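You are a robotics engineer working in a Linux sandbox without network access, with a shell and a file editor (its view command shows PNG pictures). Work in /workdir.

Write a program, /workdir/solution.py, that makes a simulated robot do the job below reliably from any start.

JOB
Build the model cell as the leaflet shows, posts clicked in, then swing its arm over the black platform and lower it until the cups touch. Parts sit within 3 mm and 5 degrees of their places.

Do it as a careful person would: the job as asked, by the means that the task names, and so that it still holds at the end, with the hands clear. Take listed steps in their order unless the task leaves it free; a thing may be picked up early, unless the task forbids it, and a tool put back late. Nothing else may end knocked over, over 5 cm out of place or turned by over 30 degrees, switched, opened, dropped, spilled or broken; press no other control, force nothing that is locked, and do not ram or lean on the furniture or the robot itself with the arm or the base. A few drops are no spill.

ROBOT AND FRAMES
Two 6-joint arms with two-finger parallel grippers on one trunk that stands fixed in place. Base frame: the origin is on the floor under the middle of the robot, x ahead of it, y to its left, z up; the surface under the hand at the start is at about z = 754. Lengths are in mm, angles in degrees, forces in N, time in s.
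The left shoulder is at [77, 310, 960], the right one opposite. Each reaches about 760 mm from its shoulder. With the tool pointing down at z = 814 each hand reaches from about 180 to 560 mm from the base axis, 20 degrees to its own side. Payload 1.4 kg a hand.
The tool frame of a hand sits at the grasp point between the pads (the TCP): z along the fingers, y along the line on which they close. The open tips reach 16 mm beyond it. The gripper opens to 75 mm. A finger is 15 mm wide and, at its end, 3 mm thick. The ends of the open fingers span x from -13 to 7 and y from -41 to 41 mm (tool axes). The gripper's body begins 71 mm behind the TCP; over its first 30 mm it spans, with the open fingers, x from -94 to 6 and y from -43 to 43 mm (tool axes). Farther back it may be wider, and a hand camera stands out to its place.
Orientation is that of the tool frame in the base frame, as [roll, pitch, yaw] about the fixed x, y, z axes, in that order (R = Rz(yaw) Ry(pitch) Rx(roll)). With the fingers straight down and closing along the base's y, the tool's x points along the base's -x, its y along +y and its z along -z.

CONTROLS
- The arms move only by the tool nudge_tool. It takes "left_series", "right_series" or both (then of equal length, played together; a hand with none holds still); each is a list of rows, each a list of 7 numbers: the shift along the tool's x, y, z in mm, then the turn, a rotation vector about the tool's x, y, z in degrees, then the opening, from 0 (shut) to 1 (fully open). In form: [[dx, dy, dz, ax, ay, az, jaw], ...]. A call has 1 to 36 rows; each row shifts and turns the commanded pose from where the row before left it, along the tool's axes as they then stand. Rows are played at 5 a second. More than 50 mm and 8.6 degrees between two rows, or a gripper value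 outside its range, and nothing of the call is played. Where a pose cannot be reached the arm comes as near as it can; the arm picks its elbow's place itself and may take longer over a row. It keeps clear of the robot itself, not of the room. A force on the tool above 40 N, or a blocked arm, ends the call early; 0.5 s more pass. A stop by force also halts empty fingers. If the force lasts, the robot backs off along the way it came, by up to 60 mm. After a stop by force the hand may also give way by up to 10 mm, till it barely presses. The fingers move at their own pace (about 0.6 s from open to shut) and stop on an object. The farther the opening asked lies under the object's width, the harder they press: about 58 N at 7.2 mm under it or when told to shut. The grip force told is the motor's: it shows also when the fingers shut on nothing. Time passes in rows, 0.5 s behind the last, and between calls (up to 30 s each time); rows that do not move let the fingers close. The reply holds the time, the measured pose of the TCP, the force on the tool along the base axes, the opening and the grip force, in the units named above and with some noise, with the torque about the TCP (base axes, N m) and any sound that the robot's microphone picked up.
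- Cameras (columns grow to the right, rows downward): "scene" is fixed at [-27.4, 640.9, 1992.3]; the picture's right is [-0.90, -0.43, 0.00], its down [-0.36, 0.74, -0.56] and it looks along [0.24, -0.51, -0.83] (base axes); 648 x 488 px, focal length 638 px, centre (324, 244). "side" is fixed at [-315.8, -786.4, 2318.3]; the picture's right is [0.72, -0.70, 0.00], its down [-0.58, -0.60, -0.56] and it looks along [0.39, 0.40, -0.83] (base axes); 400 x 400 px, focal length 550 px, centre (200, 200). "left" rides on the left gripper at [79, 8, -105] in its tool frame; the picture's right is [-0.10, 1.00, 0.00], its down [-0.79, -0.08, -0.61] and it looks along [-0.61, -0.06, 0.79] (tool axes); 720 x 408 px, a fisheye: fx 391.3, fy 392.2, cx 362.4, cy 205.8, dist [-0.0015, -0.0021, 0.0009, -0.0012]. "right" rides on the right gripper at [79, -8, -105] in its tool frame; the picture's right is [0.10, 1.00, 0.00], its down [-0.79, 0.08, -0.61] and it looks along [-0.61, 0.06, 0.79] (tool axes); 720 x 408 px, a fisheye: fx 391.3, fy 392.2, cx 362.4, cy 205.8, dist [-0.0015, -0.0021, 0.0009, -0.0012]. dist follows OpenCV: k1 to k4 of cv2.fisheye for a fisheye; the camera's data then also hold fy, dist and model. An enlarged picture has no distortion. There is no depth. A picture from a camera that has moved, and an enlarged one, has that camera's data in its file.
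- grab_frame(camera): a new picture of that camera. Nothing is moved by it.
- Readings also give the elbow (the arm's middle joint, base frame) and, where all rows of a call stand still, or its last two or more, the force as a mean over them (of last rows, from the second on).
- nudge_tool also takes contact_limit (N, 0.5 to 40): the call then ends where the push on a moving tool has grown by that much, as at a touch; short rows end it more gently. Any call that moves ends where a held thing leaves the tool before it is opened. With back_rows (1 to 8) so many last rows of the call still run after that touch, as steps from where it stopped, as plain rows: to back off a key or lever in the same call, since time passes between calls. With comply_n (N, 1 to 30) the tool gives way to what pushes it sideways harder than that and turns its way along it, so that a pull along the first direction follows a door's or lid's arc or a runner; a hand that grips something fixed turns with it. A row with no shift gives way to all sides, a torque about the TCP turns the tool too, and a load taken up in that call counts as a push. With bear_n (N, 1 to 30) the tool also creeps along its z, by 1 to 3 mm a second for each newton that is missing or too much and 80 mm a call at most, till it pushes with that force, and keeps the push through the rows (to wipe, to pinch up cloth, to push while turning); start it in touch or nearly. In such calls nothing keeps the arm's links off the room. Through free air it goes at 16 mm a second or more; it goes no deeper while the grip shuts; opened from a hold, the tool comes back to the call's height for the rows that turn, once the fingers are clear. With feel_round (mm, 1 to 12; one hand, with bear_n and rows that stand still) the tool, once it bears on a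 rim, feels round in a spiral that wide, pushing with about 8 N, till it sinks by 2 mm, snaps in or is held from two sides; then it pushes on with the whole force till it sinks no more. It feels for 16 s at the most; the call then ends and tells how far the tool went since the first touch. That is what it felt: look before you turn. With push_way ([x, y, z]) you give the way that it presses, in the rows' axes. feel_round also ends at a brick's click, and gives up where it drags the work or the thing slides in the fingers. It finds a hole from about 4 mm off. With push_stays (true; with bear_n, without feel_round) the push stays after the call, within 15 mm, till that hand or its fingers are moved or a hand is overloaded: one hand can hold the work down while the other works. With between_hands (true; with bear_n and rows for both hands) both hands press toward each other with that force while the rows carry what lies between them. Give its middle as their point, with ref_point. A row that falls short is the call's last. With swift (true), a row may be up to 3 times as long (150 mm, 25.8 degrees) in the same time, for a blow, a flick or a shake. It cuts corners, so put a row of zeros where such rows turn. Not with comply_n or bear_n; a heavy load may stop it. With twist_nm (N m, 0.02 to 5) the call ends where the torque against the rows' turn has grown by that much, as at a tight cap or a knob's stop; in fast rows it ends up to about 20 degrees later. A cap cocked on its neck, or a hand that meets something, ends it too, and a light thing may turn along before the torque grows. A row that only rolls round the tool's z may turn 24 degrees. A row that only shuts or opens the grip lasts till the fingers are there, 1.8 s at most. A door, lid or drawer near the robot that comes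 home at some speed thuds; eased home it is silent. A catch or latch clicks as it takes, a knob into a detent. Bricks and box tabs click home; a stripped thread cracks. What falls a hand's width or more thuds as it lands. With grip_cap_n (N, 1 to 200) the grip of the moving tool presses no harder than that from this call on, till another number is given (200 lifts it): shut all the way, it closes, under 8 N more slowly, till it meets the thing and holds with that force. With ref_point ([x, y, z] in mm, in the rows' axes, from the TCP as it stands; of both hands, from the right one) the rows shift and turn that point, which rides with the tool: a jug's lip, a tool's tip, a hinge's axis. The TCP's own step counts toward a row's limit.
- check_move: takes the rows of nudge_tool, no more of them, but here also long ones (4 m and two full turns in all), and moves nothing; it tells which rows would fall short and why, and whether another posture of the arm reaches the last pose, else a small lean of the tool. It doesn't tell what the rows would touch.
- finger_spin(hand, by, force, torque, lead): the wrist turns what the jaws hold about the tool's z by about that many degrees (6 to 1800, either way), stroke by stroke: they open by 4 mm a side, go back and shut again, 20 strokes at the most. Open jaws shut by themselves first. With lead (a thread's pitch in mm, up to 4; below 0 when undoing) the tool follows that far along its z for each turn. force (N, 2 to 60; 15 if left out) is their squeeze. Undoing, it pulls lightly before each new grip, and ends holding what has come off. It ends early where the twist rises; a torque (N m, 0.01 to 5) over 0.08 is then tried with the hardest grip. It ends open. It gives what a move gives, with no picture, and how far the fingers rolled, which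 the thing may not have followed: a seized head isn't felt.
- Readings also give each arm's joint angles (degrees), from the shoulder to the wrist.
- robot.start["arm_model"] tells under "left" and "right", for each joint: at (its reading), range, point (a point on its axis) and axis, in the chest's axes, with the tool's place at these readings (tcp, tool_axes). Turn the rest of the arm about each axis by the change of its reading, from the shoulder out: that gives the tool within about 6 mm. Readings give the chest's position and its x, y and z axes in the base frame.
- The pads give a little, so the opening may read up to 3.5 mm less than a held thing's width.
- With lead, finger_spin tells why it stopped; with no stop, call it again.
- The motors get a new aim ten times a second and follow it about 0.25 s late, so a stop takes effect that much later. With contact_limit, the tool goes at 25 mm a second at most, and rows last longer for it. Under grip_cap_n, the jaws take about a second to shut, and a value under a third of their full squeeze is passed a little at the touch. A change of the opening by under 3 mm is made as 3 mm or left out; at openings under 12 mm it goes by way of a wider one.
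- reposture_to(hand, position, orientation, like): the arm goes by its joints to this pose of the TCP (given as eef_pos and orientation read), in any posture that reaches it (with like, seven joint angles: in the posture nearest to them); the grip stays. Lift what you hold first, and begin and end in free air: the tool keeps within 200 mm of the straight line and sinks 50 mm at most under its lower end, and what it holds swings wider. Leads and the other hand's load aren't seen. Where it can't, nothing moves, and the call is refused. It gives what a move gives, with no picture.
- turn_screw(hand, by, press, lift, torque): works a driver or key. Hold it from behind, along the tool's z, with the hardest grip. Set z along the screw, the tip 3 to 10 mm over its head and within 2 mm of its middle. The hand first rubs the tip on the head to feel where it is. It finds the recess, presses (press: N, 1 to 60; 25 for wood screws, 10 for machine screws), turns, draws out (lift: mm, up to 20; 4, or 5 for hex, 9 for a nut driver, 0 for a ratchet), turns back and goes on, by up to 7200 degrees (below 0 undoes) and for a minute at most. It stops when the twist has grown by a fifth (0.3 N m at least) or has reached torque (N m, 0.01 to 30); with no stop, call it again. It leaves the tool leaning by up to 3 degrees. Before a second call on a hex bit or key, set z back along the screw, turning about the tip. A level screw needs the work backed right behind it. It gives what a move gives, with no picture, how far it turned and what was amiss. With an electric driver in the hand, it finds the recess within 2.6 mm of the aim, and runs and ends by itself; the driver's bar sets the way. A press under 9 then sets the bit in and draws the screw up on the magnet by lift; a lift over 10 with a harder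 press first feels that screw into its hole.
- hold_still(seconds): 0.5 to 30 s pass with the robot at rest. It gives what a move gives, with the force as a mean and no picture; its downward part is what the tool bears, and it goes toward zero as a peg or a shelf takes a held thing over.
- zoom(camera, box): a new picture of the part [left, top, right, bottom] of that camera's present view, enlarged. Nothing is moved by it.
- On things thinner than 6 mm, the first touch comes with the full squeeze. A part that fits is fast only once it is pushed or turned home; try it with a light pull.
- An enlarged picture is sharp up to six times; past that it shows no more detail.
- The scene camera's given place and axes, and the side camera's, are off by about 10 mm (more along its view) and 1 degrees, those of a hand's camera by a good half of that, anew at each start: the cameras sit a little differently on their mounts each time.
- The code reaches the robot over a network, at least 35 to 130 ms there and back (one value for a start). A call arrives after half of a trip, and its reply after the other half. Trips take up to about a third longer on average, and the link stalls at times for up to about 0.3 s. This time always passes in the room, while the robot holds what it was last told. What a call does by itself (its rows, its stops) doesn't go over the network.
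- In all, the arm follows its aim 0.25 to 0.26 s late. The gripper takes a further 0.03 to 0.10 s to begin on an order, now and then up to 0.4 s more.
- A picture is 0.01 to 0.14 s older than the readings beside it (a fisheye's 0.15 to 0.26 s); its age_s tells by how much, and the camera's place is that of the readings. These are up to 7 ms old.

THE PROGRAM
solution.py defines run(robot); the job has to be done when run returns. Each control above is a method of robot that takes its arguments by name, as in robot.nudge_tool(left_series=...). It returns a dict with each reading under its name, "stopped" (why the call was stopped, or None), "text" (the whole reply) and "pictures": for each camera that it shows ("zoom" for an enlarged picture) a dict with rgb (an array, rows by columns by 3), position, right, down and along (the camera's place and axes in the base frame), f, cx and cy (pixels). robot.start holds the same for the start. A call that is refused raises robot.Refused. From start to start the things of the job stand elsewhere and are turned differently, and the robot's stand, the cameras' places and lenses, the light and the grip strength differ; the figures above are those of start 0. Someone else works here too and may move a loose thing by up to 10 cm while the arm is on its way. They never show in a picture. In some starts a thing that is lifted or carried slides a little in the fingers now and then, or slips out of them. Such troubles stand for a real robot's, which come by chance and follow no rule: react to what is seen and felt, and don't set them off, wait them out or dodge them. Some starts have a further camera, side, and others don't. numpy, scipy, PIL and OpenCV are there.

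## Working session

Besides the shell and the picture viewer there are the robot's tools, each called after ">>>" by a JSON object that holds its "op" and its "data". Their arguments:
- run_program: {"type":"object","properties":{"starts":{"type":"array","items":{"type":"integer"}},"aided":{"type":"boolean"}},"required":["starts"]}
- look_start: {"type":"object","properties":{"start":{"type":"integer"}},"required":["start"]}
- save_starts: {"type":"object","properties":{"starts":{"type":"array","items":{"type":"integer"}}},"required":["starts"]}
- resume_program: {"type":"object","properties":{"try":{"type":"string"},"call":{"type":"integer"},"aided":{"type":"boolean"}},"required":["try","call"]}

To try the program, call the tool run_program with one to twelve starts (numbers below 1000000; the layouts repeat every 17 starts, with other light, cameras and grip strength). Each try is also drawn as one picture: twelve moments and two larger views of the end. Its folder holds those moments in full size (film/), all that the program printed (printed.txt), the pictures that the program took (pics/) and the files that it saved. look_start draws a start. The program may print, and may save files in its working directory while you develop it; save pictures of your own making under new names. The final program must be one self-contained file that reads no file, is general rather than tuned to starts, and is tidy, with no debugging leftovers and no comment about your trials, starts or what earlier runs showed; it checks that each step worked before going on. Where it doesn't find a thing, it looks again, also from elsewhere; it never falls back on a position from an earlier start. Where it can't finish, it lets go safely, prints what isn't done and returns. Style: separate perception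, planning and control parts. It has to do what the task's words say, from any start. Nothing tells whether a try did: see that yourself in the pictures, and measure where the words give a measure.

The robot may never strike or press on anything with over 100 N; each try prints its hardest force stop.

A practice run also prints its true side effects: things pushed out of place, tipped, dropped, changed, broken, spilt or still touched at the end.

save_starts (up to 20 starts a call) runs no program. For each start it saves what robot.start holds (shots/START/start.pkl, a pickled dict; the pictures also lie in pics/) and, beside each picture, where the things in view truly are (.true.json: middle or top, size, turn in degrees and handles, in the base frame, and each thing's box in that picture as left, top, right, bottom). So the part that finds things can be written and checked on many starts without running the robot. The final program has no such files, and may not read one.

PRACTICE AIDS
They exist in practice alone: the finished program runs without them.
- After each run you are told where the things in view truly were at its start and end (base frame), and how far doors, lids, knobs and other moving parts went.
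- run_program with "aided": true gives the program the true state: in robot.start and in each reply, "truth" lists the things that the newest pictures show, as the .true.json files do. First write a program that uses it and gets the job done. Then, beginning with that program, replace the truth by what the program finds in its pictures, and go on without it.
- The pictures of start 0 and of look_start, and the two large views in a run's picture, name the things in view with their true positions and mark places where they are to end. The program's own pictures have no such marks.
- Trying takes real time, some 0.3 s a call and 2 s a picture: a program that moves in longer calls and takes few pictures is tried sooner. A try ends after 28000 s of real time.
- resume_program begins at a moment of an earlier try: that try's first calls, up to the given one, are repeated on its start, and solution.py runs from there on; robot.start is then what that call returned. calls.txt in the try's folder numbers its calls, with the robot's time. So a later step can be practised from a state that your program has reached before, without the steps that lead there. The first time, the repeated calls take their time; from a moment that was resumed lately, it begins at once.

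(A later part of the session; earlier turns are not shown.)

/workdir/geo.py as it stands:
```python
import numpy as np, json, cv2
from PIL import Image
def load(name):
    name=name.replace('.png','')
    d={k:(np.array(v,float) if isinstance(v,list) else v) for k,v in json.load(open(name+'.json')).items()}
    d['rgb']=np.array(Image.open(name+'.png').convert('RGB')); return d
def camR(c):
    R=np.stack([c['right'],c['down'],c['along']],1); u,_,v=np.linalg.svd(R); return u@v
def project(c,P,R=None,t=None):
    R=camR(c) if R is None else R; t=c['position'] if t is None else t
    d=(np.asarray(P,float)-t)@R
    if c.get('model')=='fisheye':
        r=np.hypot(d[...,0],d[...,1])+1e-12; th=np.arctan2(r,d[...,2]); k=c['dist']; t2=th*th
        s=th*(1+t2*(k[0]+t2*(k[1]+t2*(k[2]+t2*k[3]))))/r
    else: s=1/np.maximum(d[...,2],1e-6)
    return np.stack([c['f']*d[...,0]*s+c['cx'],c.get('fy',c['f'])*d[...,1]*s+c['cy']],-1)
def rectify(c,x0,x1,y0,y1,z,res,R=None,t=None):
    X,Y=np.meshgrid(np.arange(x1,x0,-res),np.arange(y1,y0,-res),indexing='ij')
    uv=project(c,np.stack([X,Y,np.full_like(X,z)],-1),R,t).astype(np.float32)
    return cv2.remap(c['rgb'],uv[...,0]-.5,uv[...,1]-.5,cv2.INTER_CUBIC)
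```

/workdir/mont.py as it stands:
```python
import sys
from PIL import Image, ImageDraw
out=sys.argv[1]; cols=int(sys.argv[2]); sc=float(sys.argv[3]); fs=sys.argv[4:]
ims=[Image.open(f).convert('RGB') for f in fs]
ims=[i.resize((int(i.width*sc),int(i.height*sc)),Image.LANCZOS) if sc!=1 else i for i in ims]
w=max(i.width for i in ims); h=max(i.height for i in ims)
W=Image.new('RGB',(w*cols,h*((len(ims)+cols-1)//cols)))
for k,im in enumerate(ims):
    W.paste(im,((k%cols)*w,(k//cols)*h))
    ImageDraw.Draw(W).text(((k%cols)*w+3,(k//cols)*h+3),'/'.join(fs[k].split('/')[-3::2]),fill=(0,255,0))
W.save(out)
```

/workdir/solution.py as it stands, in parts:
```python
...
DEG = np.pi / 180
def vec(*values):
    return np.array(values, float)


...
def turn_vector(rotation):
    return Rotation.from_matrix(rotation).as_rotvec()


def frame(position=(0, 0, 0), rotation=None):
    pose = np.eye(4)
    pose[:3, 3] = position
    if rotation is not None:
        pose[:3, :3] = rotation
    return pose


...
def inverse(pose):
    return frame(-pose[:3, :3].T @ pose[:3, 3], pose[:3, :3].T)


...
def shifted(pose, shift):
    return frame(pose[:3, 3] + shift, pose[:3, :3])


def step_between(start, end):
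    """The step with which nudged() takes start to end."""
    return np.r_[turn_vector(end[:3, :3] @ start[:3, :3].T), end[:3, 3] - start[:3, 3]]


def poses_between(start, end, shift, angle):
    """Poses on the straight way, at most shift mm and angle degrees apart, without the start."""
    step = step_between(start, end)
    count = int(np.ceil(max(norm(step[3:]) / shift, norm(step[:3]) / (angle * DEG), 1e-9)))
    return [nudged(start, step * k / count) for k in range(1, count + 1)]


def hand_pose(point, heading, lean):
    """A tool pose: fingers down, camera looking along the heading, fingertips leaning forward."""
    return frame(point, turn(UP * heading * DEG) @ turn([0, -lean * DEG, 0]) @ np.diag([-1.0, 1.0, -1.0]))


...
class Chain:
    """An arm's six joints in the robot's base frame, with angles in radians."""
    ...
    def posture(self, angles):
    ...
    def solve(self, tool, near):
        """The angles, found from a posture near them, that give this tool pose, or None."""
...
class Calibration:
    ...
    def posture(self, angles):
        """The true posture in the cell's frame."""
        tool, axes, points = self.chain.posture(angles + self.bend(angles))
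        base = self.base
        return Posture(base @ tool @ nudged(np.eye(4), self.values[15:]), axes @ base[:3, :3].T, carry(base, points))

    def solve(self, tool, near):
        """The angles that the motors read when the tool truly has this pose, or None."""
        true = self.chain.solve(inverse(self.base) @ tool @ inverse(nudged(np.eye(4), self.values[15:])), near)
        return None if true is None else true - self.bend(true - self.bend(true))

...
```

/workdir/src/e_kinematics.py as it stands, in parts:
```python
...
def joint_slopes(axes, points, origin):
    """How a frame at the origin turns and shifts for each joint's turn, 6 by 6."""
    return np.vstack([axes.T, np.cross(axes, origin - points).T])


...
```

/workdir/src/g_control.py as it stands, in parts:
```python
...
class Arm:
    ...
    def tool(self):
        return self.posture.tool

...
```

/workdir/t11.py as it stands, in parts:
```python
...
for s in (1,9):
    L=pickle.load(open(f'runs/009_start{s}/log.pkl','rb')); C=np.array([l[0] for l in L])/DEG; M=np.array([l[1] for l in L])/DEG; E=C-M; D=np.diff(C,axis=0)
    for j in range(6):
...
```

View /workdir/v/a.png

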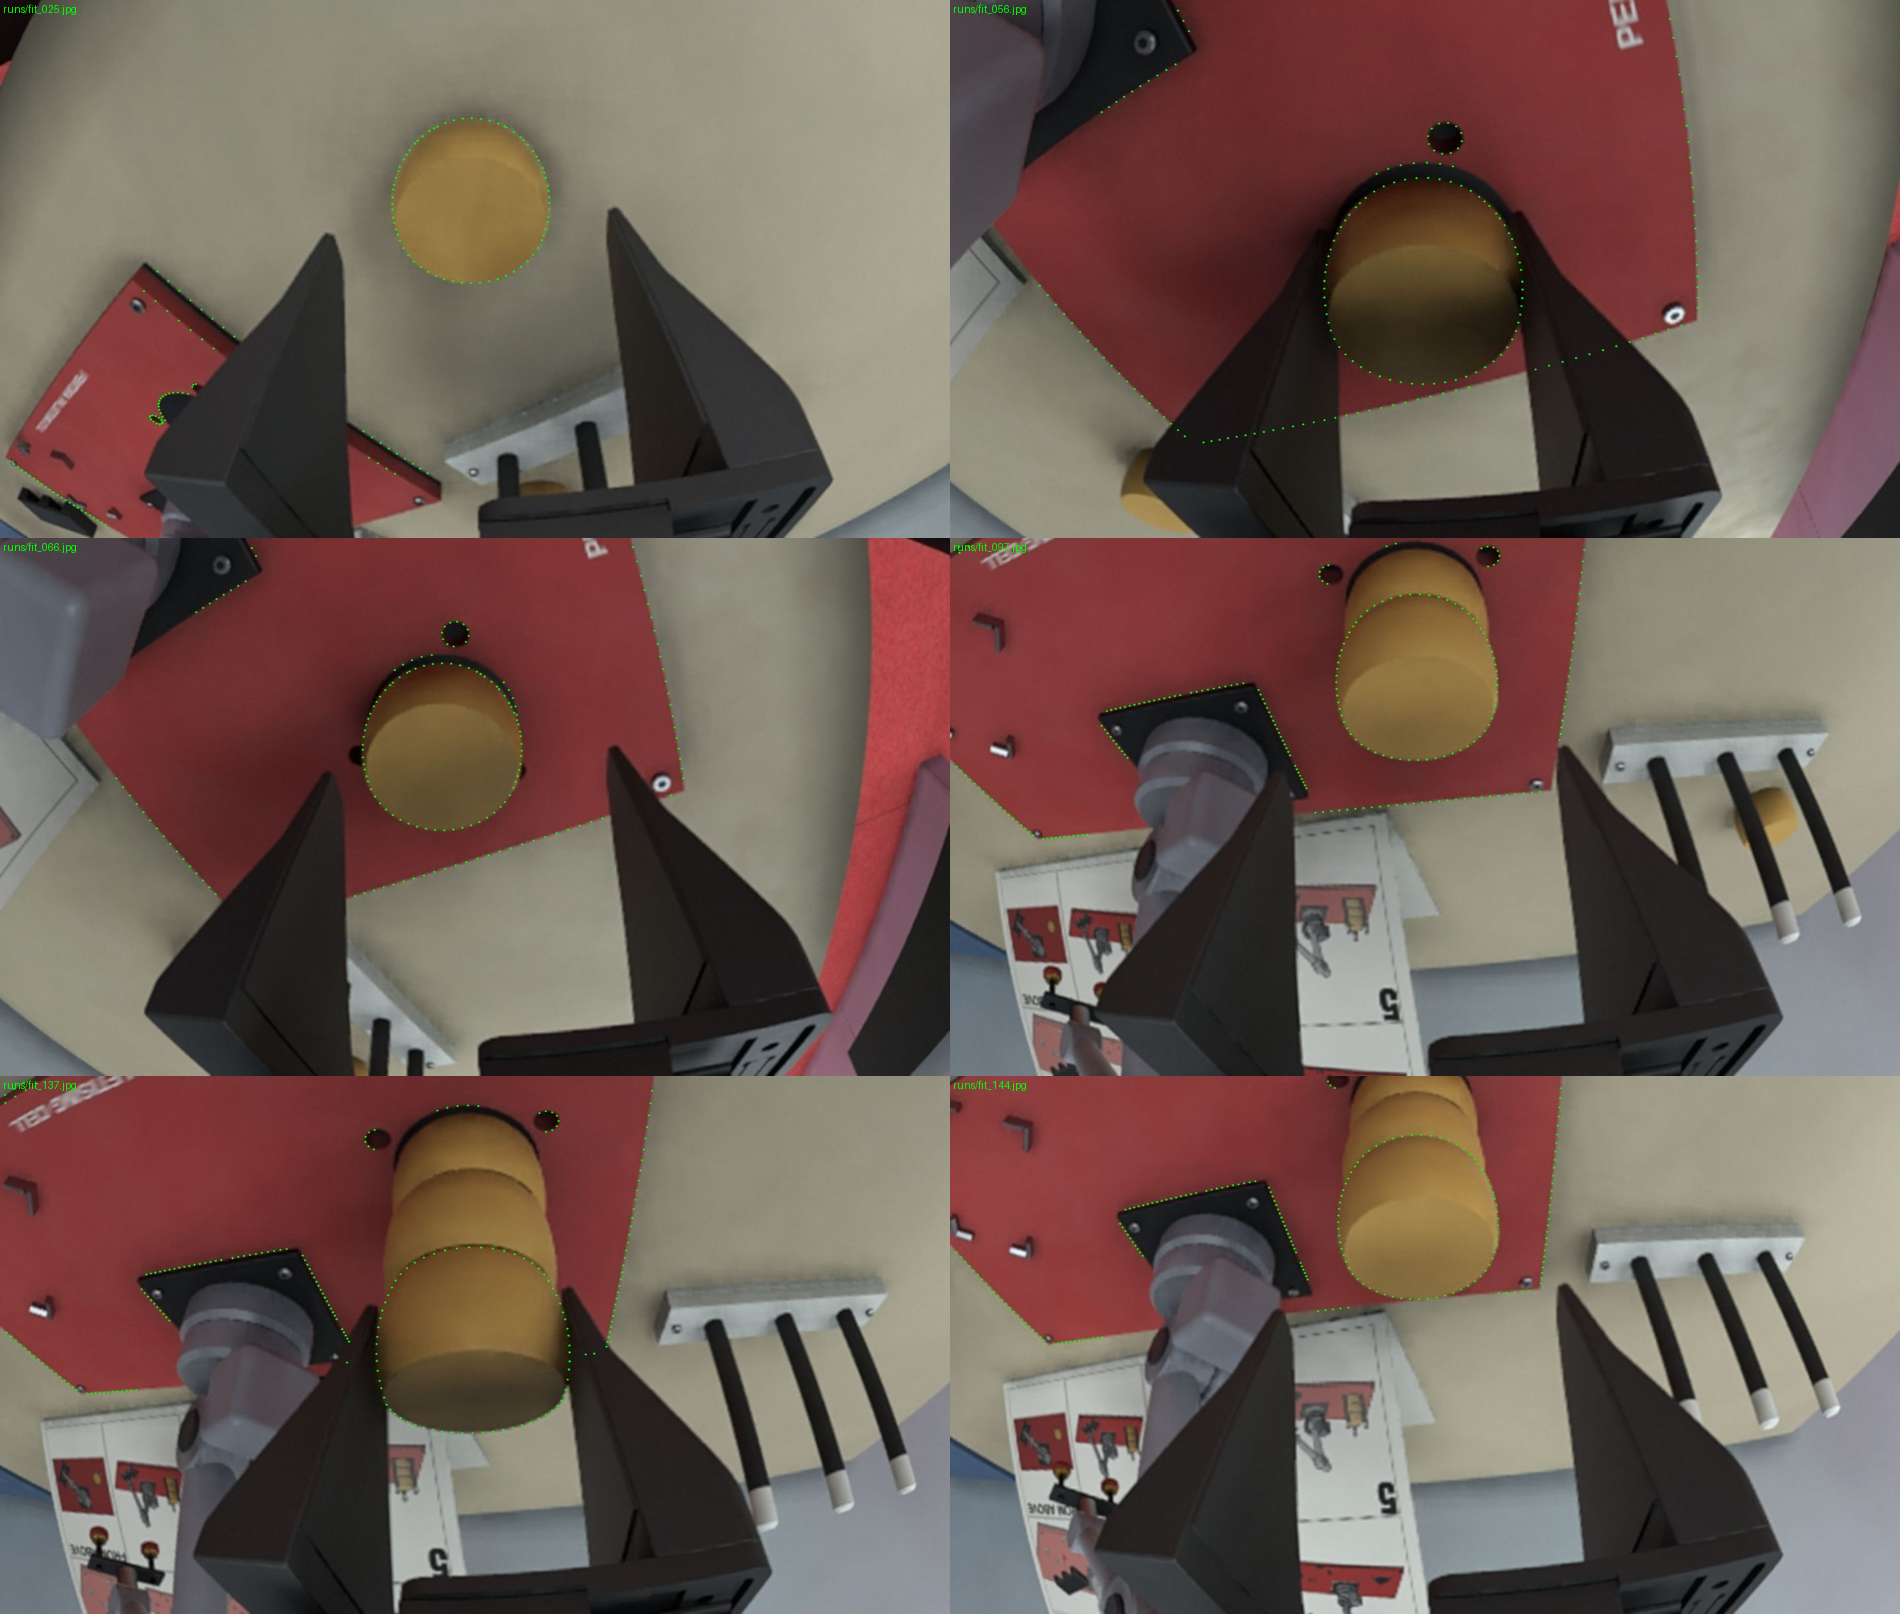

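```bash
cd /workdir && grep -A22 unidirectional runs/007_start10/out.txt | cut -c1-150; cat src/[a-y]_*.py > solution.py && cat >> solution.py <<'EOF'

import pickle
def run(robot):
    np.set_printoptions(precision=2,suppress=True,linewidth=200); out=open('out.txt','w')
    side='left'
    ch=Chain(robot.start['arm_model'][side],vec(0,0,960)); rng=np.random.default_rng(1)
    def pose(r): return frame(r[side+'_eef_pos'],Rotation.from_euler('xyz',r[side+'_orientation'],degrees=True).as_matrix())
    C=pose(robot.start); log=[]; jaw=0.
    def go(Ps,rest=2,tag='',**kw):
        nonlocal C
        P=[C]
        for p in Ps: P+=poses_between(P[-1],p,30,6)
        rows=[[*s[:3,3].tolist(),*(turn_vector(s[:3,:3])/DEG).tolist(),jaw] for s in (inverse(a)@b for a,b in zip(P,P[1:]))]+[[0,0,0,0,0,0,jaw]]*rest
        r=robot.nudge_tool(left_series=rows,**kw); C=P[-1]; M=pose(r); e=step_between(C,M)
        if tag: print(tag,'e',e[3:],e[:3]/DEG,'q',(ch.solve(M,ch.home)-ch.solve(C,ch.home))/DEG,'F',r['left_force'],r['left_moment'],r['stopped'],file=out)
        log.append((tag,C,M,r['left_force'],r['left_moment'],r['text'])); return M
    T=hand_pose(vec(350,170,880),-10,10); go([T]); q0=ch.solve(T,ch.home)
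    def away(): go([shifted(T,rng.normal(0,8,3)+[0,0,20])])
    for name,amp,n,dec in (('j8',.6,8,.72),('j12',.6,12,.82),('j12b',1.0,12,.78)):
        for k in range(5):
            away(); D=vec(.7,1,1,1.3,1.3,1.3)*DEG
            go([T]+[ch.posture(q0+D*amp*(-dec)**i).tool for i in range(n)]+[T],tag=name)
    for k in range(5):
        away(); D=vec(.7,1,1,1.3,1.3,1.3)*DEG
        go([T]+[ch.posture(q0+D*.6*(.86)**i*np.sin(np.pi/2*i+np.pi/4)).tool for i in range(18)]+[T],tag='slow')
    for k in range(5):
        away(); D=vec(.8,-1,1,1.3,1.3,1.3)*DEG
        go([ch.posture(q0+D*a).tool for a in (1.5,1.5,1,.7,.5,.35,.22,.12,.05,0)],tag='uni')
    for k in range(5):
        away(); go([T],tag='plain')
    # push on the plate with shut fingers
    P=hand_pose(vec(345,10,800),-25,0); go([shifted(P,[0,0,60]),P],tag='above')
    for z in (780,770,765,760,750,740,730,720): go([hand_pose(vec(345,10,z),-25,0)],tag='z%d'%z)
    go([P],tag='up')
    go([hand_pose(vec(345,10,772),-25,0)],tag='near')
    for b in (8,15,25,30): go([],rest=10,tag='bear%d'%b,bear_n=b); go([],rest=3,tag=' after')
    go([shifted(C,[0,0,30])],tag='up30')
    for l in log[-10:]: print(l[-1],file=out)
    pickle.dump(log,open('log.pkl','wb'))
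EOF
```

```text
unidirectional
[ 0.4 -0.7 -1.4] [0.5 0.2 1.2] [-0.3  0.  -0.2] [0.1, 0.2, 0.1] [34.6, 34.1, 0.0, 77.5, 58.5, 92.2, 14.3]
[-1.5  0.9  1.2] [ 1.3 -0.7  1.9] [-0.3  0.  -0.1] [0.1, 0.0, -0.2] [34.6, 33.6, 0.0, 77.5, 59.0, 92.3, 14.4]
[0.3 0.7 0.1] [-0.5 -0.2  1.6] [-0.3  0.  -0.1] [0.4, -0.5, -0.3] [34.6, 33.7, 0.0, 77.7, 58.7, 92.3, 14.4]
[ 1.3  0.9 -1.5] [-0.5 -0.7  1.5] [-0.3 -0.1 -0.1] [-0.1, 0.1, 0.2] [34.6, 34.0, 0.0, 77.7, 58.4, 92.3, 14.4]
[ 1.1 -1.4  0.7] [-0.3  1.   0.7] [-0.2 -0.  -0. ] [0.3, 0.2, -0.4] [34.6, 34.0, 0.0, 77.3, 58.8, 92.3, 14.4]
[-1.   1.1  0.1] [-1.3  0.6 -1. ] [-0.2  0.2 -0. ] [1.1, -0.4, 0.3] [34.6, 33.4, 0.0, 78.7, 58.2, 92.3, 14.4]
[-0.6 -0.2 -1.4] [-1.2  1.8  0.6] [-0.2 -0.   0.1] [0.9, 0.1, 1.2] [34.6, 33.4, 0.0, 78.7, 58.1, 92.3, 14.4]
[-1.1  0.5  0.4] [-2.  -0.   0.3] [-0.2 -0.  -0.1] [0.2, -0.5, 0.8] [34.8, 33.2, 0.0, 78.6, 58.3, 92.3, 14.5]
descend
left cmd [398.9  60.5 898.4] err [-2.3  0.1  0.3] [-0.2  0.1 -0.1] F [-0.2, -0.1, -0.5] q [34.8, 33.2, 0.0, 79.1, 57.9, 92.3, 14.5] w 0.0 None []
left cmd [398.9  60.5 896.4] err [-2.3  0.7  0.7] [-0.2  0.1 -0. ] F [-0.4, 0.0, -0.8] q [34.8, 33.3, 0.0, 79.4, 57.5, 92.3, 14.5] w 0.0 None []
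left cmd [398.9  60.5 894.4] err [-2.1  0.1  1.1] [-0.3 -0.1 -0. ] F [0.8, -0.5, 0.2] q [34.8, 33.3, 0.0, 79.8, 57.0, 92.3, 14.5] w 0.0 None []
left cmd [398.9  60.5 892.4] err [-2.1  0.5  1.5] [-0.2 -0.  -0. ] F [-0.6, 0.6, -0.4] q [34.8, 33.3, 0.0, 80.1, 56.7, 92.3, 14.5] w 0.0 None []
left cmd [398.9  60.5 890.4] err [-1.7  0.1  1.4] [-0.3 -0.1 -0.1] F [-0.2, 0.5, 0.7] q [34.8, 33.5, 0.0, 80.3, 56.3, 92.3, 14.5] w 0.0 None []
left cmd [398.9  60.5 888.4] err [-1.3  0.2  1.3] [-0.3 -0.1 -0. ] F [-0.2, 0.1, 0.9] q [34.7, 33.6, 0.0, 80.6, 55.9, 92.3, 14.5] w 0.0 None []
left cmd [398.9  60.5 886.4] err [-1.2 -0.4  1.3] [-0.3 -0.1 -0.1] F [-0.5, 0.4, 0.9] q [34.8, 33.7, 0.0, 80.9, 55.4, 92.3, 14.5] w 0.0 None []
left cmd [398.9  60.5 884.4] err [-2.   0.3  0.5] [-0.3 -0.1 -0. ] F [-0.6, 1.2, 1.0] q [34.8, 33.7, 0.0, 81.5, 54.9, 92.3, 14.5] w 0.0 None []
wait
left cmd [398.9  60.5 884.4] err [-2.   0.3  0.5] [-0.2 -0.  -0. ] F [-0.5, -0.6, -0.1] q [34.8, 33.7, 0.0, 81.5, 54.9, 92.3, 14.5] w 0.0 None []
left cmd [398.9  60.5 884.4] err [-2.   0.3  0.4] [-0.2 -0.  -0. ] F [0.0, -0.5, -0.1] q [34.8, 33.8, 0.0, 81.5, 54.9, 92.3, 14.5] w 0.0 None []
left cmd [398.9  60.5 884.4] err [-2.1  0.3  0.4] [-0.2 -0.  -0. ] F [0.4, 0.8, 0.0] q [34.8, 33.8, 0.0, 81.5, 54.9, 92.4, 14.5] w 0.0 None []
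lateral
```

>>> {"op": "run_program", "data": {"starts": [1], "aided": true}}

```text
start 1: the program ran to its end; ended at 169 s after 81 calls; force stops 0; side effects: cell turret is still touched; cell arm is still touched; picture: runs/010_start1/film.png
truly, at the start (base frame, mm): model platform middle [378.0, -370.0, 749.0], turned -37.0 degrees; model cheese middle [349.0, 251.0, 755.0], turned -124.0 degrees; model cheese middle [564.0, 147.0, 755.0], turned 50.0 degrees; model cheese middle [575.0, 295.0, 755.0], turned -65.0 degrees; magazine post middle [490.0, 268.0, 808.0], turned -90.0 degrees; magazine post middle [490.0, 220.0, 808.0], turned -90.0 degrees; magazine post middle [490.0, 172.0, 808.0], turned -90.0 degrees; model arm middle [458.0, -96.0, 907.0], turned to 35.0 degrees (shut -6.0, open 40.0); model arm turret middle [446.0, -65.0, 803.0], turned to 70.0 degrees (shut -25.0, open 85.0); model cell leaflet middle [649.0, -191.0, 873.0], turned -84.0 degrees
truly, at the end (base frame, mm): model platform middle [378.0, -370.0, 749.0], turned -37.0 degrees; model cheese middle [349.0, 251.0, 755.0], turned -124.0 degrees; model cheese middle [564.0, 147.0, 755.0], turned 50.0 degrees; model cheese middle [575.0, 295.0, 755.0], turned -65.0 degrees; magazine post middle [490.0, 268.0, 808.0], turned -90.0 degrees; magazine post middle [490.0, 220.0, 808.0], turned -90.0 degrees; magazine post middle [490.0, 172.0, 808.0], turned -90.0 degrees; model arm turret middle [446.0, -65.0, 803.0], turned to 70.5 degrees (shut -25.0, open 85.0); model arm middle [467.0, -110.0, 903.0], turned to 24.3 degrees (shut -6.0, open 40.0); model cell leaflet middle [649.0, -191.0, 873.0], turned -84.0 degrees
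truly, parts that move: model arm turns from -6 (shut) to 40 (open) degrees: 35 at the start, 24.1 to 35 on the way, 24.3 at the end; model arm turret turns from -25 (shut) to 85 (open) degrees: 70 at the start, 70 to 70.5 on the way, 70.5 at the end
```

```bash
cd /workdir && head -51 runs/010_start1/out.txt | cut -c1-170; tail -42 runs/010_start1/out.txt | cut -c1-250
```

```text
j8 e [0.  0.3 0.7] [ 0.1  -0.02  0.02] q [ 0.   -0.06 -0.09  0.18  0.1   0.  ] F [-0.5, 0.3, -0.6] [0.0, 0.0, 0.0] None
j8 e [-0.8  0.3  1.2] [-0.02 -0.1  -0.1 ] q [ 0.02 -0.35  0.16  0.1   0.01 -0.08] F [-0.6, 0.0, 0.7] [0.02, -0.01, -0.01] None
j8 e [-1.  -0.3 -0.2] [-0.02 -0.1  -0.1 ] q [ 0.13 -0.23  0.34 -0.21  0.03  0.03] F [-0.2, -0.3, -1.0] [-0.01, -0.02, 0.01] None
j8 e [-1.1  0.3 -0.8] [ 0.1  -0.02 -0.08] q [ 0.08 -0.15  0.38 -0.21  0.09 -0.02] F [0.8, -0.2, 0.2] [-0.01, -0.01, 0.02] None
j8 e [-1.1 -0.4  0.2] [ 0.08 -0.12 -0.08] q [ 0.2  -0.25  0.27 -0.09  0.14  0.1 ] F [0.4, -0.4, -0.5] [0.03, 0.01, 0.01] None
j12 e [-1.2 -0.2  0.2] [-0.11 -0.08  0.08] q [ 0.07 -0.33  0.37 -0.15 -0.04  0.17] F [-0.7, -0.2, -0.8] [-0.01, 0.01, 0.02] None
j12 e [-1.1 -0.6  0.9] [-0.02 -0.1  -0.1 ] q [ 0.19 -0.31  0.17  0.04  0.04  0.08] F [-0.9, 0.8, -0.1] [-0.01, 0.01, 0.02] None
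j12 e [-1.   0.1  0. ] [-0.19  0.03 -0.13] q [-0.04 -0.23  0.3  -0.12 -0.22 -0.14] F [0.2, -0.9, 0.2] [0.01, 0.02, 0.0] None
j12 e [-1.2  0.   0.8] [-0.03 -0.2   0.1 ] q [ 0.1  -0.46  0.38 -0.11  0.08  0.19] F [-1.0, 0.8, -0.7] [-0.02, 0.03, -0.01] None
j12 e [-1.2  0.   0.2] [-0.11 -0.08 -0.02] q [ 0.05 -0.34  0.39 -0.16 -0.07  0.04] F [0.5, 0.5, -0.3] [0.05, -0.01, 0.01] None
j12b e [-0.7 -0.6 -0.2] [ 0.06 -0.21 -0.08] q [ 0.22 -0.21  0.32 -0.27  0.16  0.11] F [0.2, -0.4, -0.1] [-0.01, 0.0, 0.04] None
j12b e [-0.6 -0.4 -0.5] [-0.1   0.02  0.18] q [ 0.05 -0.06  0.2  -0.15 -0.06  0.24] F [0.5, 0.6, 0.2] [0.01, -0.01, 0.0] None
j12b e [-1.   0.  -0.6] [ 0.16 -0.23 -0.06] q [ 0.2  -0.27  0.48 -0.36  0.26  0.09] F [0.2, 0.2, -0.3] [-0.02, 0.03, 0.0] None
j12b e [-0.3  0.   0.2] [-0.11 -0.08 -0.12] q [-0.01 -0.18  0.18 -0.12 -0.09 -0.12] F [-1.2, 0.7, -0.5] [0.02, 0.0, -0.01] None
j12b e [-0.7  0.1 -0.4] [-0.1   0.02 -0.02] q [-0.02 -0.13  0.26 -0.16 -0.1  -0.02] F [-0.6, 0.9, 0.4] [0.0, 0.0, 0.04] None
slow e [-0.8 -0.6 -1.5] [ 0.  -0.   0.1] q [ 0.15  0.02  0.34 -0.35  0.04  0.24] F [0.2, -0.2, 0.1] [-0.02, 0.04, 0.0] None
slow e [-0.3 -0.8 -0.9] [-0.13 -0.18  0.18] q [ 0.11 -0.11  0.36 -0.45  0.    0.3 ] F [0.3, -0.7, 0.0] [0.0, 0.03, 0.0] None
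slow e [ 0.1 -0.9 -1.1] [-0.11 -0.08 -0.02] q [ 0.1   0.08  0.17 -0.36 -0.06  0.09] F [-0.3, 0.4, 0.4] [-0.01, 0.01, 0.01] None
slow e [-0.2 -0.4 -1.3] [-0.08  0.12  0.18] q [ 0.01  0.16  0.11 -0.19 -0.09  0.21] F [0.5, 0.0, 1.0] [0.0, 0.03, 0.01] None
slow e [ 0.2 -0.5 -0.9] [ 0.08 -0.12  0.22] q [ 0.12  0.09  0.11 -0.25  0.17  0.31] F [0.6, -0.3, -0.2] [-0.03, 0.01, 0.0] None
uni e [-1.1 -0.1 -1.1] [0.11 0.08 0.22] q [ 0.12 -0.    0.27 -0.13  0.13  0.32] F [-0.7, -0.2, -0.4] [0.0, 0.03, 0.0] None
uni e [-0.6 -1.2 -1.1] [ 0.18 -0.13 -0.07] q [ 0.35  0.03  0.22 -0.3   0.26  0.24] F [-0.3, -0.7, -0.1] [-0.01, -0.02, 0.01] None
uni e [-0.6 -0.2 -0.2] [ 0.1  -0.02  0.12] q [ 0.12 -0.06  0.12 -0.03  0.13  0.22] F [-0.3, 0.0, 0.1] [0.01, 0.0, 0.02] None
uni e [-0.8 -0.2 -1.1] [0.21 0.07 0.43] q [ 0.15  0.08  0.16 -0.08  0.26  0.55] F [0.2, 0.4, 0.7] [0.0, -0.01, 0.03] None
uni e [-0.9 -0.6 -0.7] [0.41 0.03 0.17] q [0.34 0.1  0.03 0.07 0.44 0.44] F [-1.2, 0.9, -0.3] [0.0, 0.0, 0.01] None
plain e [ 0.3 -1.1 -1.6] [0.13 0.18 0.12] q [ 0.17  0.46 -0.2  -0.03  0.1   0.28] F [0.0, -1.0, 0.2] [0.01, 0.02, 0.02] None
plain e [0.2 0.4 0. ] [-0.05 -0.3   0.  ] q [-0.04 -0.25  0.32 -0.36  0.06 -0.05] F [0.3, 0.8, 1.2] [-0.02, 0.02, 0.04] None
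plain e [ 0.2  0.3 -1.9] [0.17 0.38 0.12] q [-0.07  0.52 -0.2   0.09  0.01  0.05] F [1.6, -0.8, 0.2] [-0.01, 0.07, 0.02] None
plain e [ 1.5  0.8 -1.1] [-0.1   0.02  0.08] q [-0.28  0.28 -0.09 -0.22 -0.13 -0.18] F [1.4, -0.2, 0.3] [0.01, 0.02, -0.01] None
plain e [ 1.4 -0.7 -1.1] [-0.21 -0.06  0.07] q [-0.07  0.28 -0.09 -0.33 -0.17  0.02] F [0.1, 0.4, 0.4] [0.03, 0.02, -0.06] None
above e [ 2.   4.7 60.1] [-0.16 -0.59  0.5 ] q [-0.55 -5.44 -4.78  9.68  0.28 -0.06] F [3.0, -2.4, -0.8] [0.01, -0.01, -0.01] None
z780 e [ 0.8  3.3 60.3] [-0.16 -0.59  0.4 ] q [-0.31 -6.17 -3.61  9.24  0.29  0.09] F [0.3, 0.4, 0.7] [0.02, 0.02, -0.04] None
z770 e [ 1.8  2.7 61.6] [-0.42 -0.91  0.5 ] q [-0.34 -6.78 -2.93  8.76  0.32  0.16] F [0.4, 0.1, 0.4] [0.0, 0.03, 0.02] None
z765 e [ 3.9  1.  64.7] [-0.98 -1.42  0.5 ] q [-0.38 -7.34 -2.8   8.43  0.26  0.11] F [0.5, -0.1, 0.8] [0.01, -0.01, -0.02] None
z760 e [ 5.7 -0.9 68.9] [-1.28 -1.83  0.49] q [-0.34 -7.76 -3.14  8.69  0.33  0.15] F [0.3, 0.8, 0.8] [-0.01, -0.04, 0.02] None
z750 e [10.2 -5.2 75.8] [-2.5  -3.03  0.47] q [-0.35 -8.98 -2.84  7.9   0.27  0.11] F [0.0, 1.2, 1.8] [-0.05, -0.05, -0.01] None
z740 e [ 15.7 -10.9  82.1] [-3.84 -4.51  0.42] q [ -0.28 -10.09  -2.56   6.74   0.31   0.12] F [0.9, -0.5, 2.4] [-0.07, -0.06, -0.03] None
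z730 e [ 22.7 -17.7  88.5] [-5.31 -6.03  0.34] q [ -0.26 -10.93  -2.7    5.6    0.29   0.06] F [-1.7, 1.3, 3.8] [-0.12, -0.12, 0.01] None
z720 e [ 29.3 -24.9  94.6] [-6.82 -7.64  0.24] q [ -0.16 -11.85  -2.54   4.15   0.31   0.05] F [-0.7, 1.1, 5.2] [-0.13, -0.23, -0.02] None
up e [-0.2  5.3 55.2] [ 0.31 -0.04  0.4 ] q [-0.42 -4.88 -4.48  9.55  0.25 -0.02] F [0.4, -0.1, 0.0] [0.03, 0.0, -0.02] None
near e [ 1.8  3.2 63.4] [-0.34 -0.73  0.4 ] q [-0.4  -6.71 -3.44  9.39  0.25 -0.  ] F [-0.3, -0.1, 0.3] [0.02, 0.04, 0.0] None
bear8 e [15.  -9.7 51.2] [-3.45 -4.13  0.34] q [-0.32 -6.21 -1.96  2.8   0.33  0.  ] F [-1.5, -0.7, 2.4] [-0.06, -0.08, 0.03] None
 after e [15.1 -9.8 51.2] [-3.58 -4.18  0.33] q [-0.34 -6.3  -1.81  2.61  0.27 -0.02] F [-0.9, 1.3, 3.1] [-0.09, -0.11, 0.03] None
bear15 e [ 37.9 -35.5  37. ] [-8.9  -9.76 -0.04] q [ 0.06 -4.81 -1.11 -7.29  0.28 -0.02] F [-3.7, 2.5, 7.1] [-0.45, -0.48, 0.02] None
 after e [ 37.9 -35.5  37. ] [-8.9  -9.76 -0.04] q [ 0.06 -4.81 -1.11 -7.29  0.28 -0.02] F [-4.1, 1.9, 6.4] [-0.44, -0.47, 0.04] None
bear25 e [ 37.5 -38.   40.4] [-9.29 -9.57 -0.38] q [ 0.18 -4.87 -1.8  -6.67 -0.14 -0.19] F [0.3, -0.7, 1.1] [0.01, 0.02, 0.01] stopped in row 10 (left hand): the arm was 
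 after e [ 37.6 -38.1  40.2] [-9.33 -9.66 -0.39] q [ 0.19 -4.91 -1.67 -6.84 -0.11 -0.18] F [-0.7, -0.2, 1.4] [0.02, 0.08, -0.01] None
bear30 e [ 39.4 -40.7  38.9] [-8.62 -8.98 -0.71] q [ 0.3  -3.15 -4.59 -4.7  -0.07 -0.4 ] F [-18.0, 15.6, 0.5] [-1.12, -1.11, 0.21] None
 after e [ 39.3 -40.7  38.9] [-8.62 -8.98 -0.71] q [ 0.31 -3.17 -4.56 -4.72 -0.07 -0.39] F [-18.0, 16.1, -0.3] [-1.15, -1.06, 0.19] None
up30 e [ 38.8 -40.3   9.5] [-8.96 -9.27 -0.65] q [  0.3   -0.8   -1.65 -10.45  -0.12  -0.34] F [-4.3, 3.4, 11.8] [-0.27, -0.44, 0.05] None
time_s: 153.1
left_joint angles: [43.8, 47.4, 0.0, 75.9, 44.3, 89.9, 18.2]
left_elbow: [215.0, 152.1, 1139.0]
right_eef_pos: [309.3, -123.6, 1005.3]
right_orientation: [179.8, -0.1, -179.9]
right_force: [0.2, -0.4, 0.9]
right_mean force: [-0.14, -0.03, -0.01]
right_moment: [0.02, -0.02, 0.0]
right_grip_width: 74.9
right_grip_force: 0.0
right_joint angles: [30.9, 15.9, 0.0, 80.7, 83.5, 89.8, 30.8]
right_elbow: [139.1, -252.7, 1214.0]
left joints allow a turn about the tool's z of: [60.0, -100.0]
the left forearm leant on something, up to 40 N
chest position: [-0.8, 0.2, 960.1]
chest axes: [[1.0, 0.0, 0.0008], [0.0, 1.0, -0.0005], [-0.0008, 0.0005, 1.0]]
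hardest press of base, trunk or arm so far: 40 N
stops so far: 1
time_s: 169.4
left_eef_pos: [383.8, -30.3, 811.5]
left_orientation: [-175.8, 12.2, 154.8]
left_force: [-4.3, 3.4, 11.8]
left_mean force: [-3.43, 2.66, 11.53]
left_moment: [-0.27, -0.44, 0.05]
left_grip_width: 0.0
left_grip_force: 40.0
left_joint angles: [43.8, 46.7, 0.0, 77.1, 43.3, 89.9, 18.2]
left_elbow: [213.0, 153.1, 1141.0]
right_eef_pos: [309.3, -123.6, 1005.3]
right_orientation: [179.8, -0.1, -179.9]
right_force: [-0.4, 0.2, -0.2]
right_mean force: [-0.08, 0.23, 0.01]
right_moment: [-0.03, 0.01, 0.02]
right_grip_width: 74.9
right_grip_force: 0.1
right_joint angles: [30.9, 15.9, 0.0, 80.7, 83.5, 89.8, 30.8]
right_elbow: [139.1, -252.7, 1214.0]
left joints allow a turn about the tool's z of: [10.0, -100.0]
the left forearm leant on something, up to 39 N
chest position: [-0.4, -0.1, 960.1]
chest axes: [[1.0, 0.0, 0.0003], [0.0, 1.0, -0.0001], [-0.0003, 0.0001, 1.0]]
hardest press of base, trunk or arm so far: 40 N
stops so far: 1
```

```bash
cd /workdir && python3 - <<'EOF'
import pickle
L=pickle.load(open('runs/010_start1/log.pkl','rb'))
for l in L:
    if l[0] in('above','bear8','bear25'): print(l[0],[x for x in l[-1].splitlines() if not x.startswith(('right_','left_','chest'))])
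EOF
tail -22 runs/010_start1/calls.txt | cut -c1-200; python3 mont.py v/a.png 3 1 $(ls runs/010_start1/film/*.png | tail -5)
```

```text
above ['time_s: 140.8', 'left hand out of reach, approached as far as the arm can: row 6 (row 6: the arm would meet the other arm; short by 5.0 mm and 1.0 degrees)', "left joints allow a turn about the tool's z of: [0.0, -100.0]"]
bear8 ['time_s: 155.6', "left joints allow a turn about the tool's z of: [10.0, -100.0]", 'the left forearm leant on something, up to 6 N']
bear25 ['time_s: 163.3', "left joints allow a turn about the tool's z of: [0.0, -100.0]", 'the left forearm leant on something, up to 31 N', 'hardest press of base, trunk or arm so far: 31 N', 'stops so far: 1', 'stopped in row 10 (left hand): the arm was blocked (forearm on something outside); the commanded pose is now the measured one']
60 137.8 s nudge_tool
61 138.9 s nudge_tool
62 140.8 s nudge_tool
63 142.0 s nudge_tool
64 143.2 s nudge_tool
65 144.3 s nudge_tool
66 145.5 s nudge_tool
67 146.7 s nudge_tool
68 147.9 s nudge_tool
69 149.1 s nudge_tool
70 150.3 s nudge_tool
71 151.9 s nudge_tool
72 153.1 s nudge_tool
73 155.6 s nudge_tool
74 156.8 s nudge_tool
75 159.4 s nudge_tool
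76 160.6 s nudge_tool
77 163.3 s nudge_tool
78 164.5 s nudge_tool
79 167.1 s nudge_tool
80 168.3 s nudge_tool
81 169.4 s nudge_tool
```

View /workdir/v/a.png

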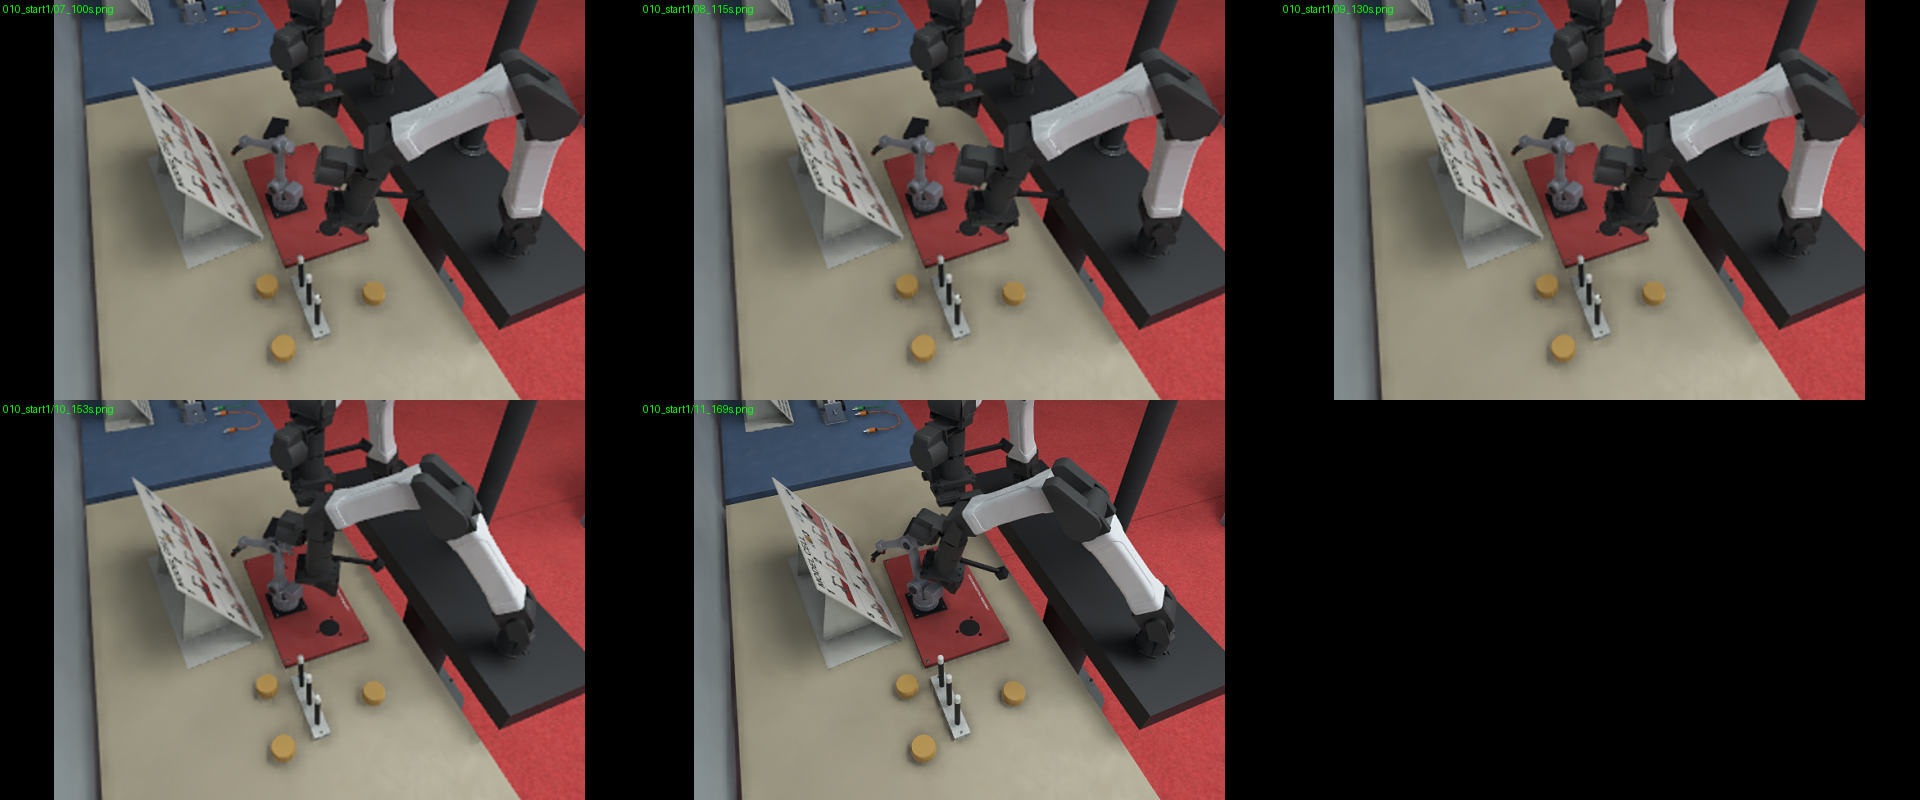

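```bash
cd /workdir && cat > t12.py <<'EOF'
from lib import *
L=pickle.load(open('runs/010_start1/log.pkl','rb')); d=pickle.load(open('shots/1/start.pkl','rb')); ch=Chain(d['arm_model']['left'],vec(0,0,960))
k0=[l[0] for l in L].index('above'); off=None
for tag,C,M,F,Mo,text in L[k0:k0+11]:
    if off is None: off=inverse(L[k0+1][1])@L[k0+1][2]; sh=L[k0+1][2][:3,3]-L[k0+1][1][:3,3]
    q=ch.solve(M,ch.home); qc=ch.solve(shifted(C,sh),q); P=ch.posture(q); J=joint_slopes(P.axes,P.points,P.tool[:3,3])
    print(tag,'dq',(q-qc)/DEG,'tau',J.T@np.r_[Mo,np.array(F)/1000])
for s in (1,9):
    L=pickle.load(open(f'runs/009_start{s}/log.pkl','rb'))
    print(np.std([l[2] for l in L],0))
EOF
python3 t12.py; grep -h "^left_\|^right_" <(python3 -c "
import pickle;print(pickle.load(open('/workdir/runs/010_start1/log.pkl','rb'))[3][-1])") | head -12
```

```text
above dq [-0.18 -0.62  1.01 -0.93  0.28  0.32] tau [-0.16 -0.08 -0.97 -0.95  0.07  0.03]
z780 dq [ 0.07 -0.58  0.92 -0.87  0.29  0.47] tau [-0.16 -0.23 -0.1   0.07  0.07 -0.06]
z770 dq [ 0.04 -0.83  0.99 -1.1   0.32  0.54] tau [-0.16 -0.16 -0.13 -0.02  0.03  0.01]
z765 dq [-0.01 -1.22  0.83 -1.31  0.26  0.49] tau [-0.1  -0.37 -0.3  -0.08  0.05 -0.03]
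z760 dq [ 0.04 -1.47  0.19 -0.93  0.33  0.52] tau [-0.34 -0.31 -0.1   0.07  0.14 -0.02]
z750 dq [ 0.03 -2.36 -0.09 -1.47  0.27  0.48] tau [-0.34 -0.68 -0.19  0.17  0.12 -0.06]
z740 dq [ 0.1  -3.15 -0.39 -2.38  0.31  0.5 ] tau [-0.09 -1.2  -0.95 -0.29 -0.   -0.02]
z730 dq [ 0.11 -3.68 -1.1  -3.25  0.29  0.44] tau [ 0.11 -1.45 -0.34  0.38 -0.09 -0.  ]
z720 dq [ 0.22 -4.3  -1.5  -4.44  0.31  0.43] tau [-0.11 -2.28 -1.07  0.04  0.04 -0.05]
up dq [-0.04 -0.06  1.31 -1.06  0.25  0.36] tau [-0.07 -0.02 -0.09 -0.07  0.06 -0.02]
near dq [-0.02 -0.84  0.61 -0.53  0.25  0.38] tau [ 0.11 -0.05  0.03  0.09 -0.06  0.01]
[0.78 0.66 0.58]
[0.79 0.63 0.52]
left_eef_pos: [338.8, 177.0, 902.0]
left_orientation: [179.8, 9.9, 169.9]
left_force: [-0.5, 0.1, -0.8]
left_mean force: [-0.33, -0.25, -0.48]
left_moment: [0.01, 0.03, 0.0]
left_grip_width: 0.0
left_grip_force: 40.2
left_joint angles: [23.3, 10.0, 0.0, 110.8, 49.6, 92.4, 13.0]
left_elbow: [120.0, 273.9, 1220.1]
right_eef_pos: [309.2, -123.6, 1005.2]
right_orientation: [179.8, -0.2, -179.9]
right_force: [0.0, -0.5, 0.2]
```

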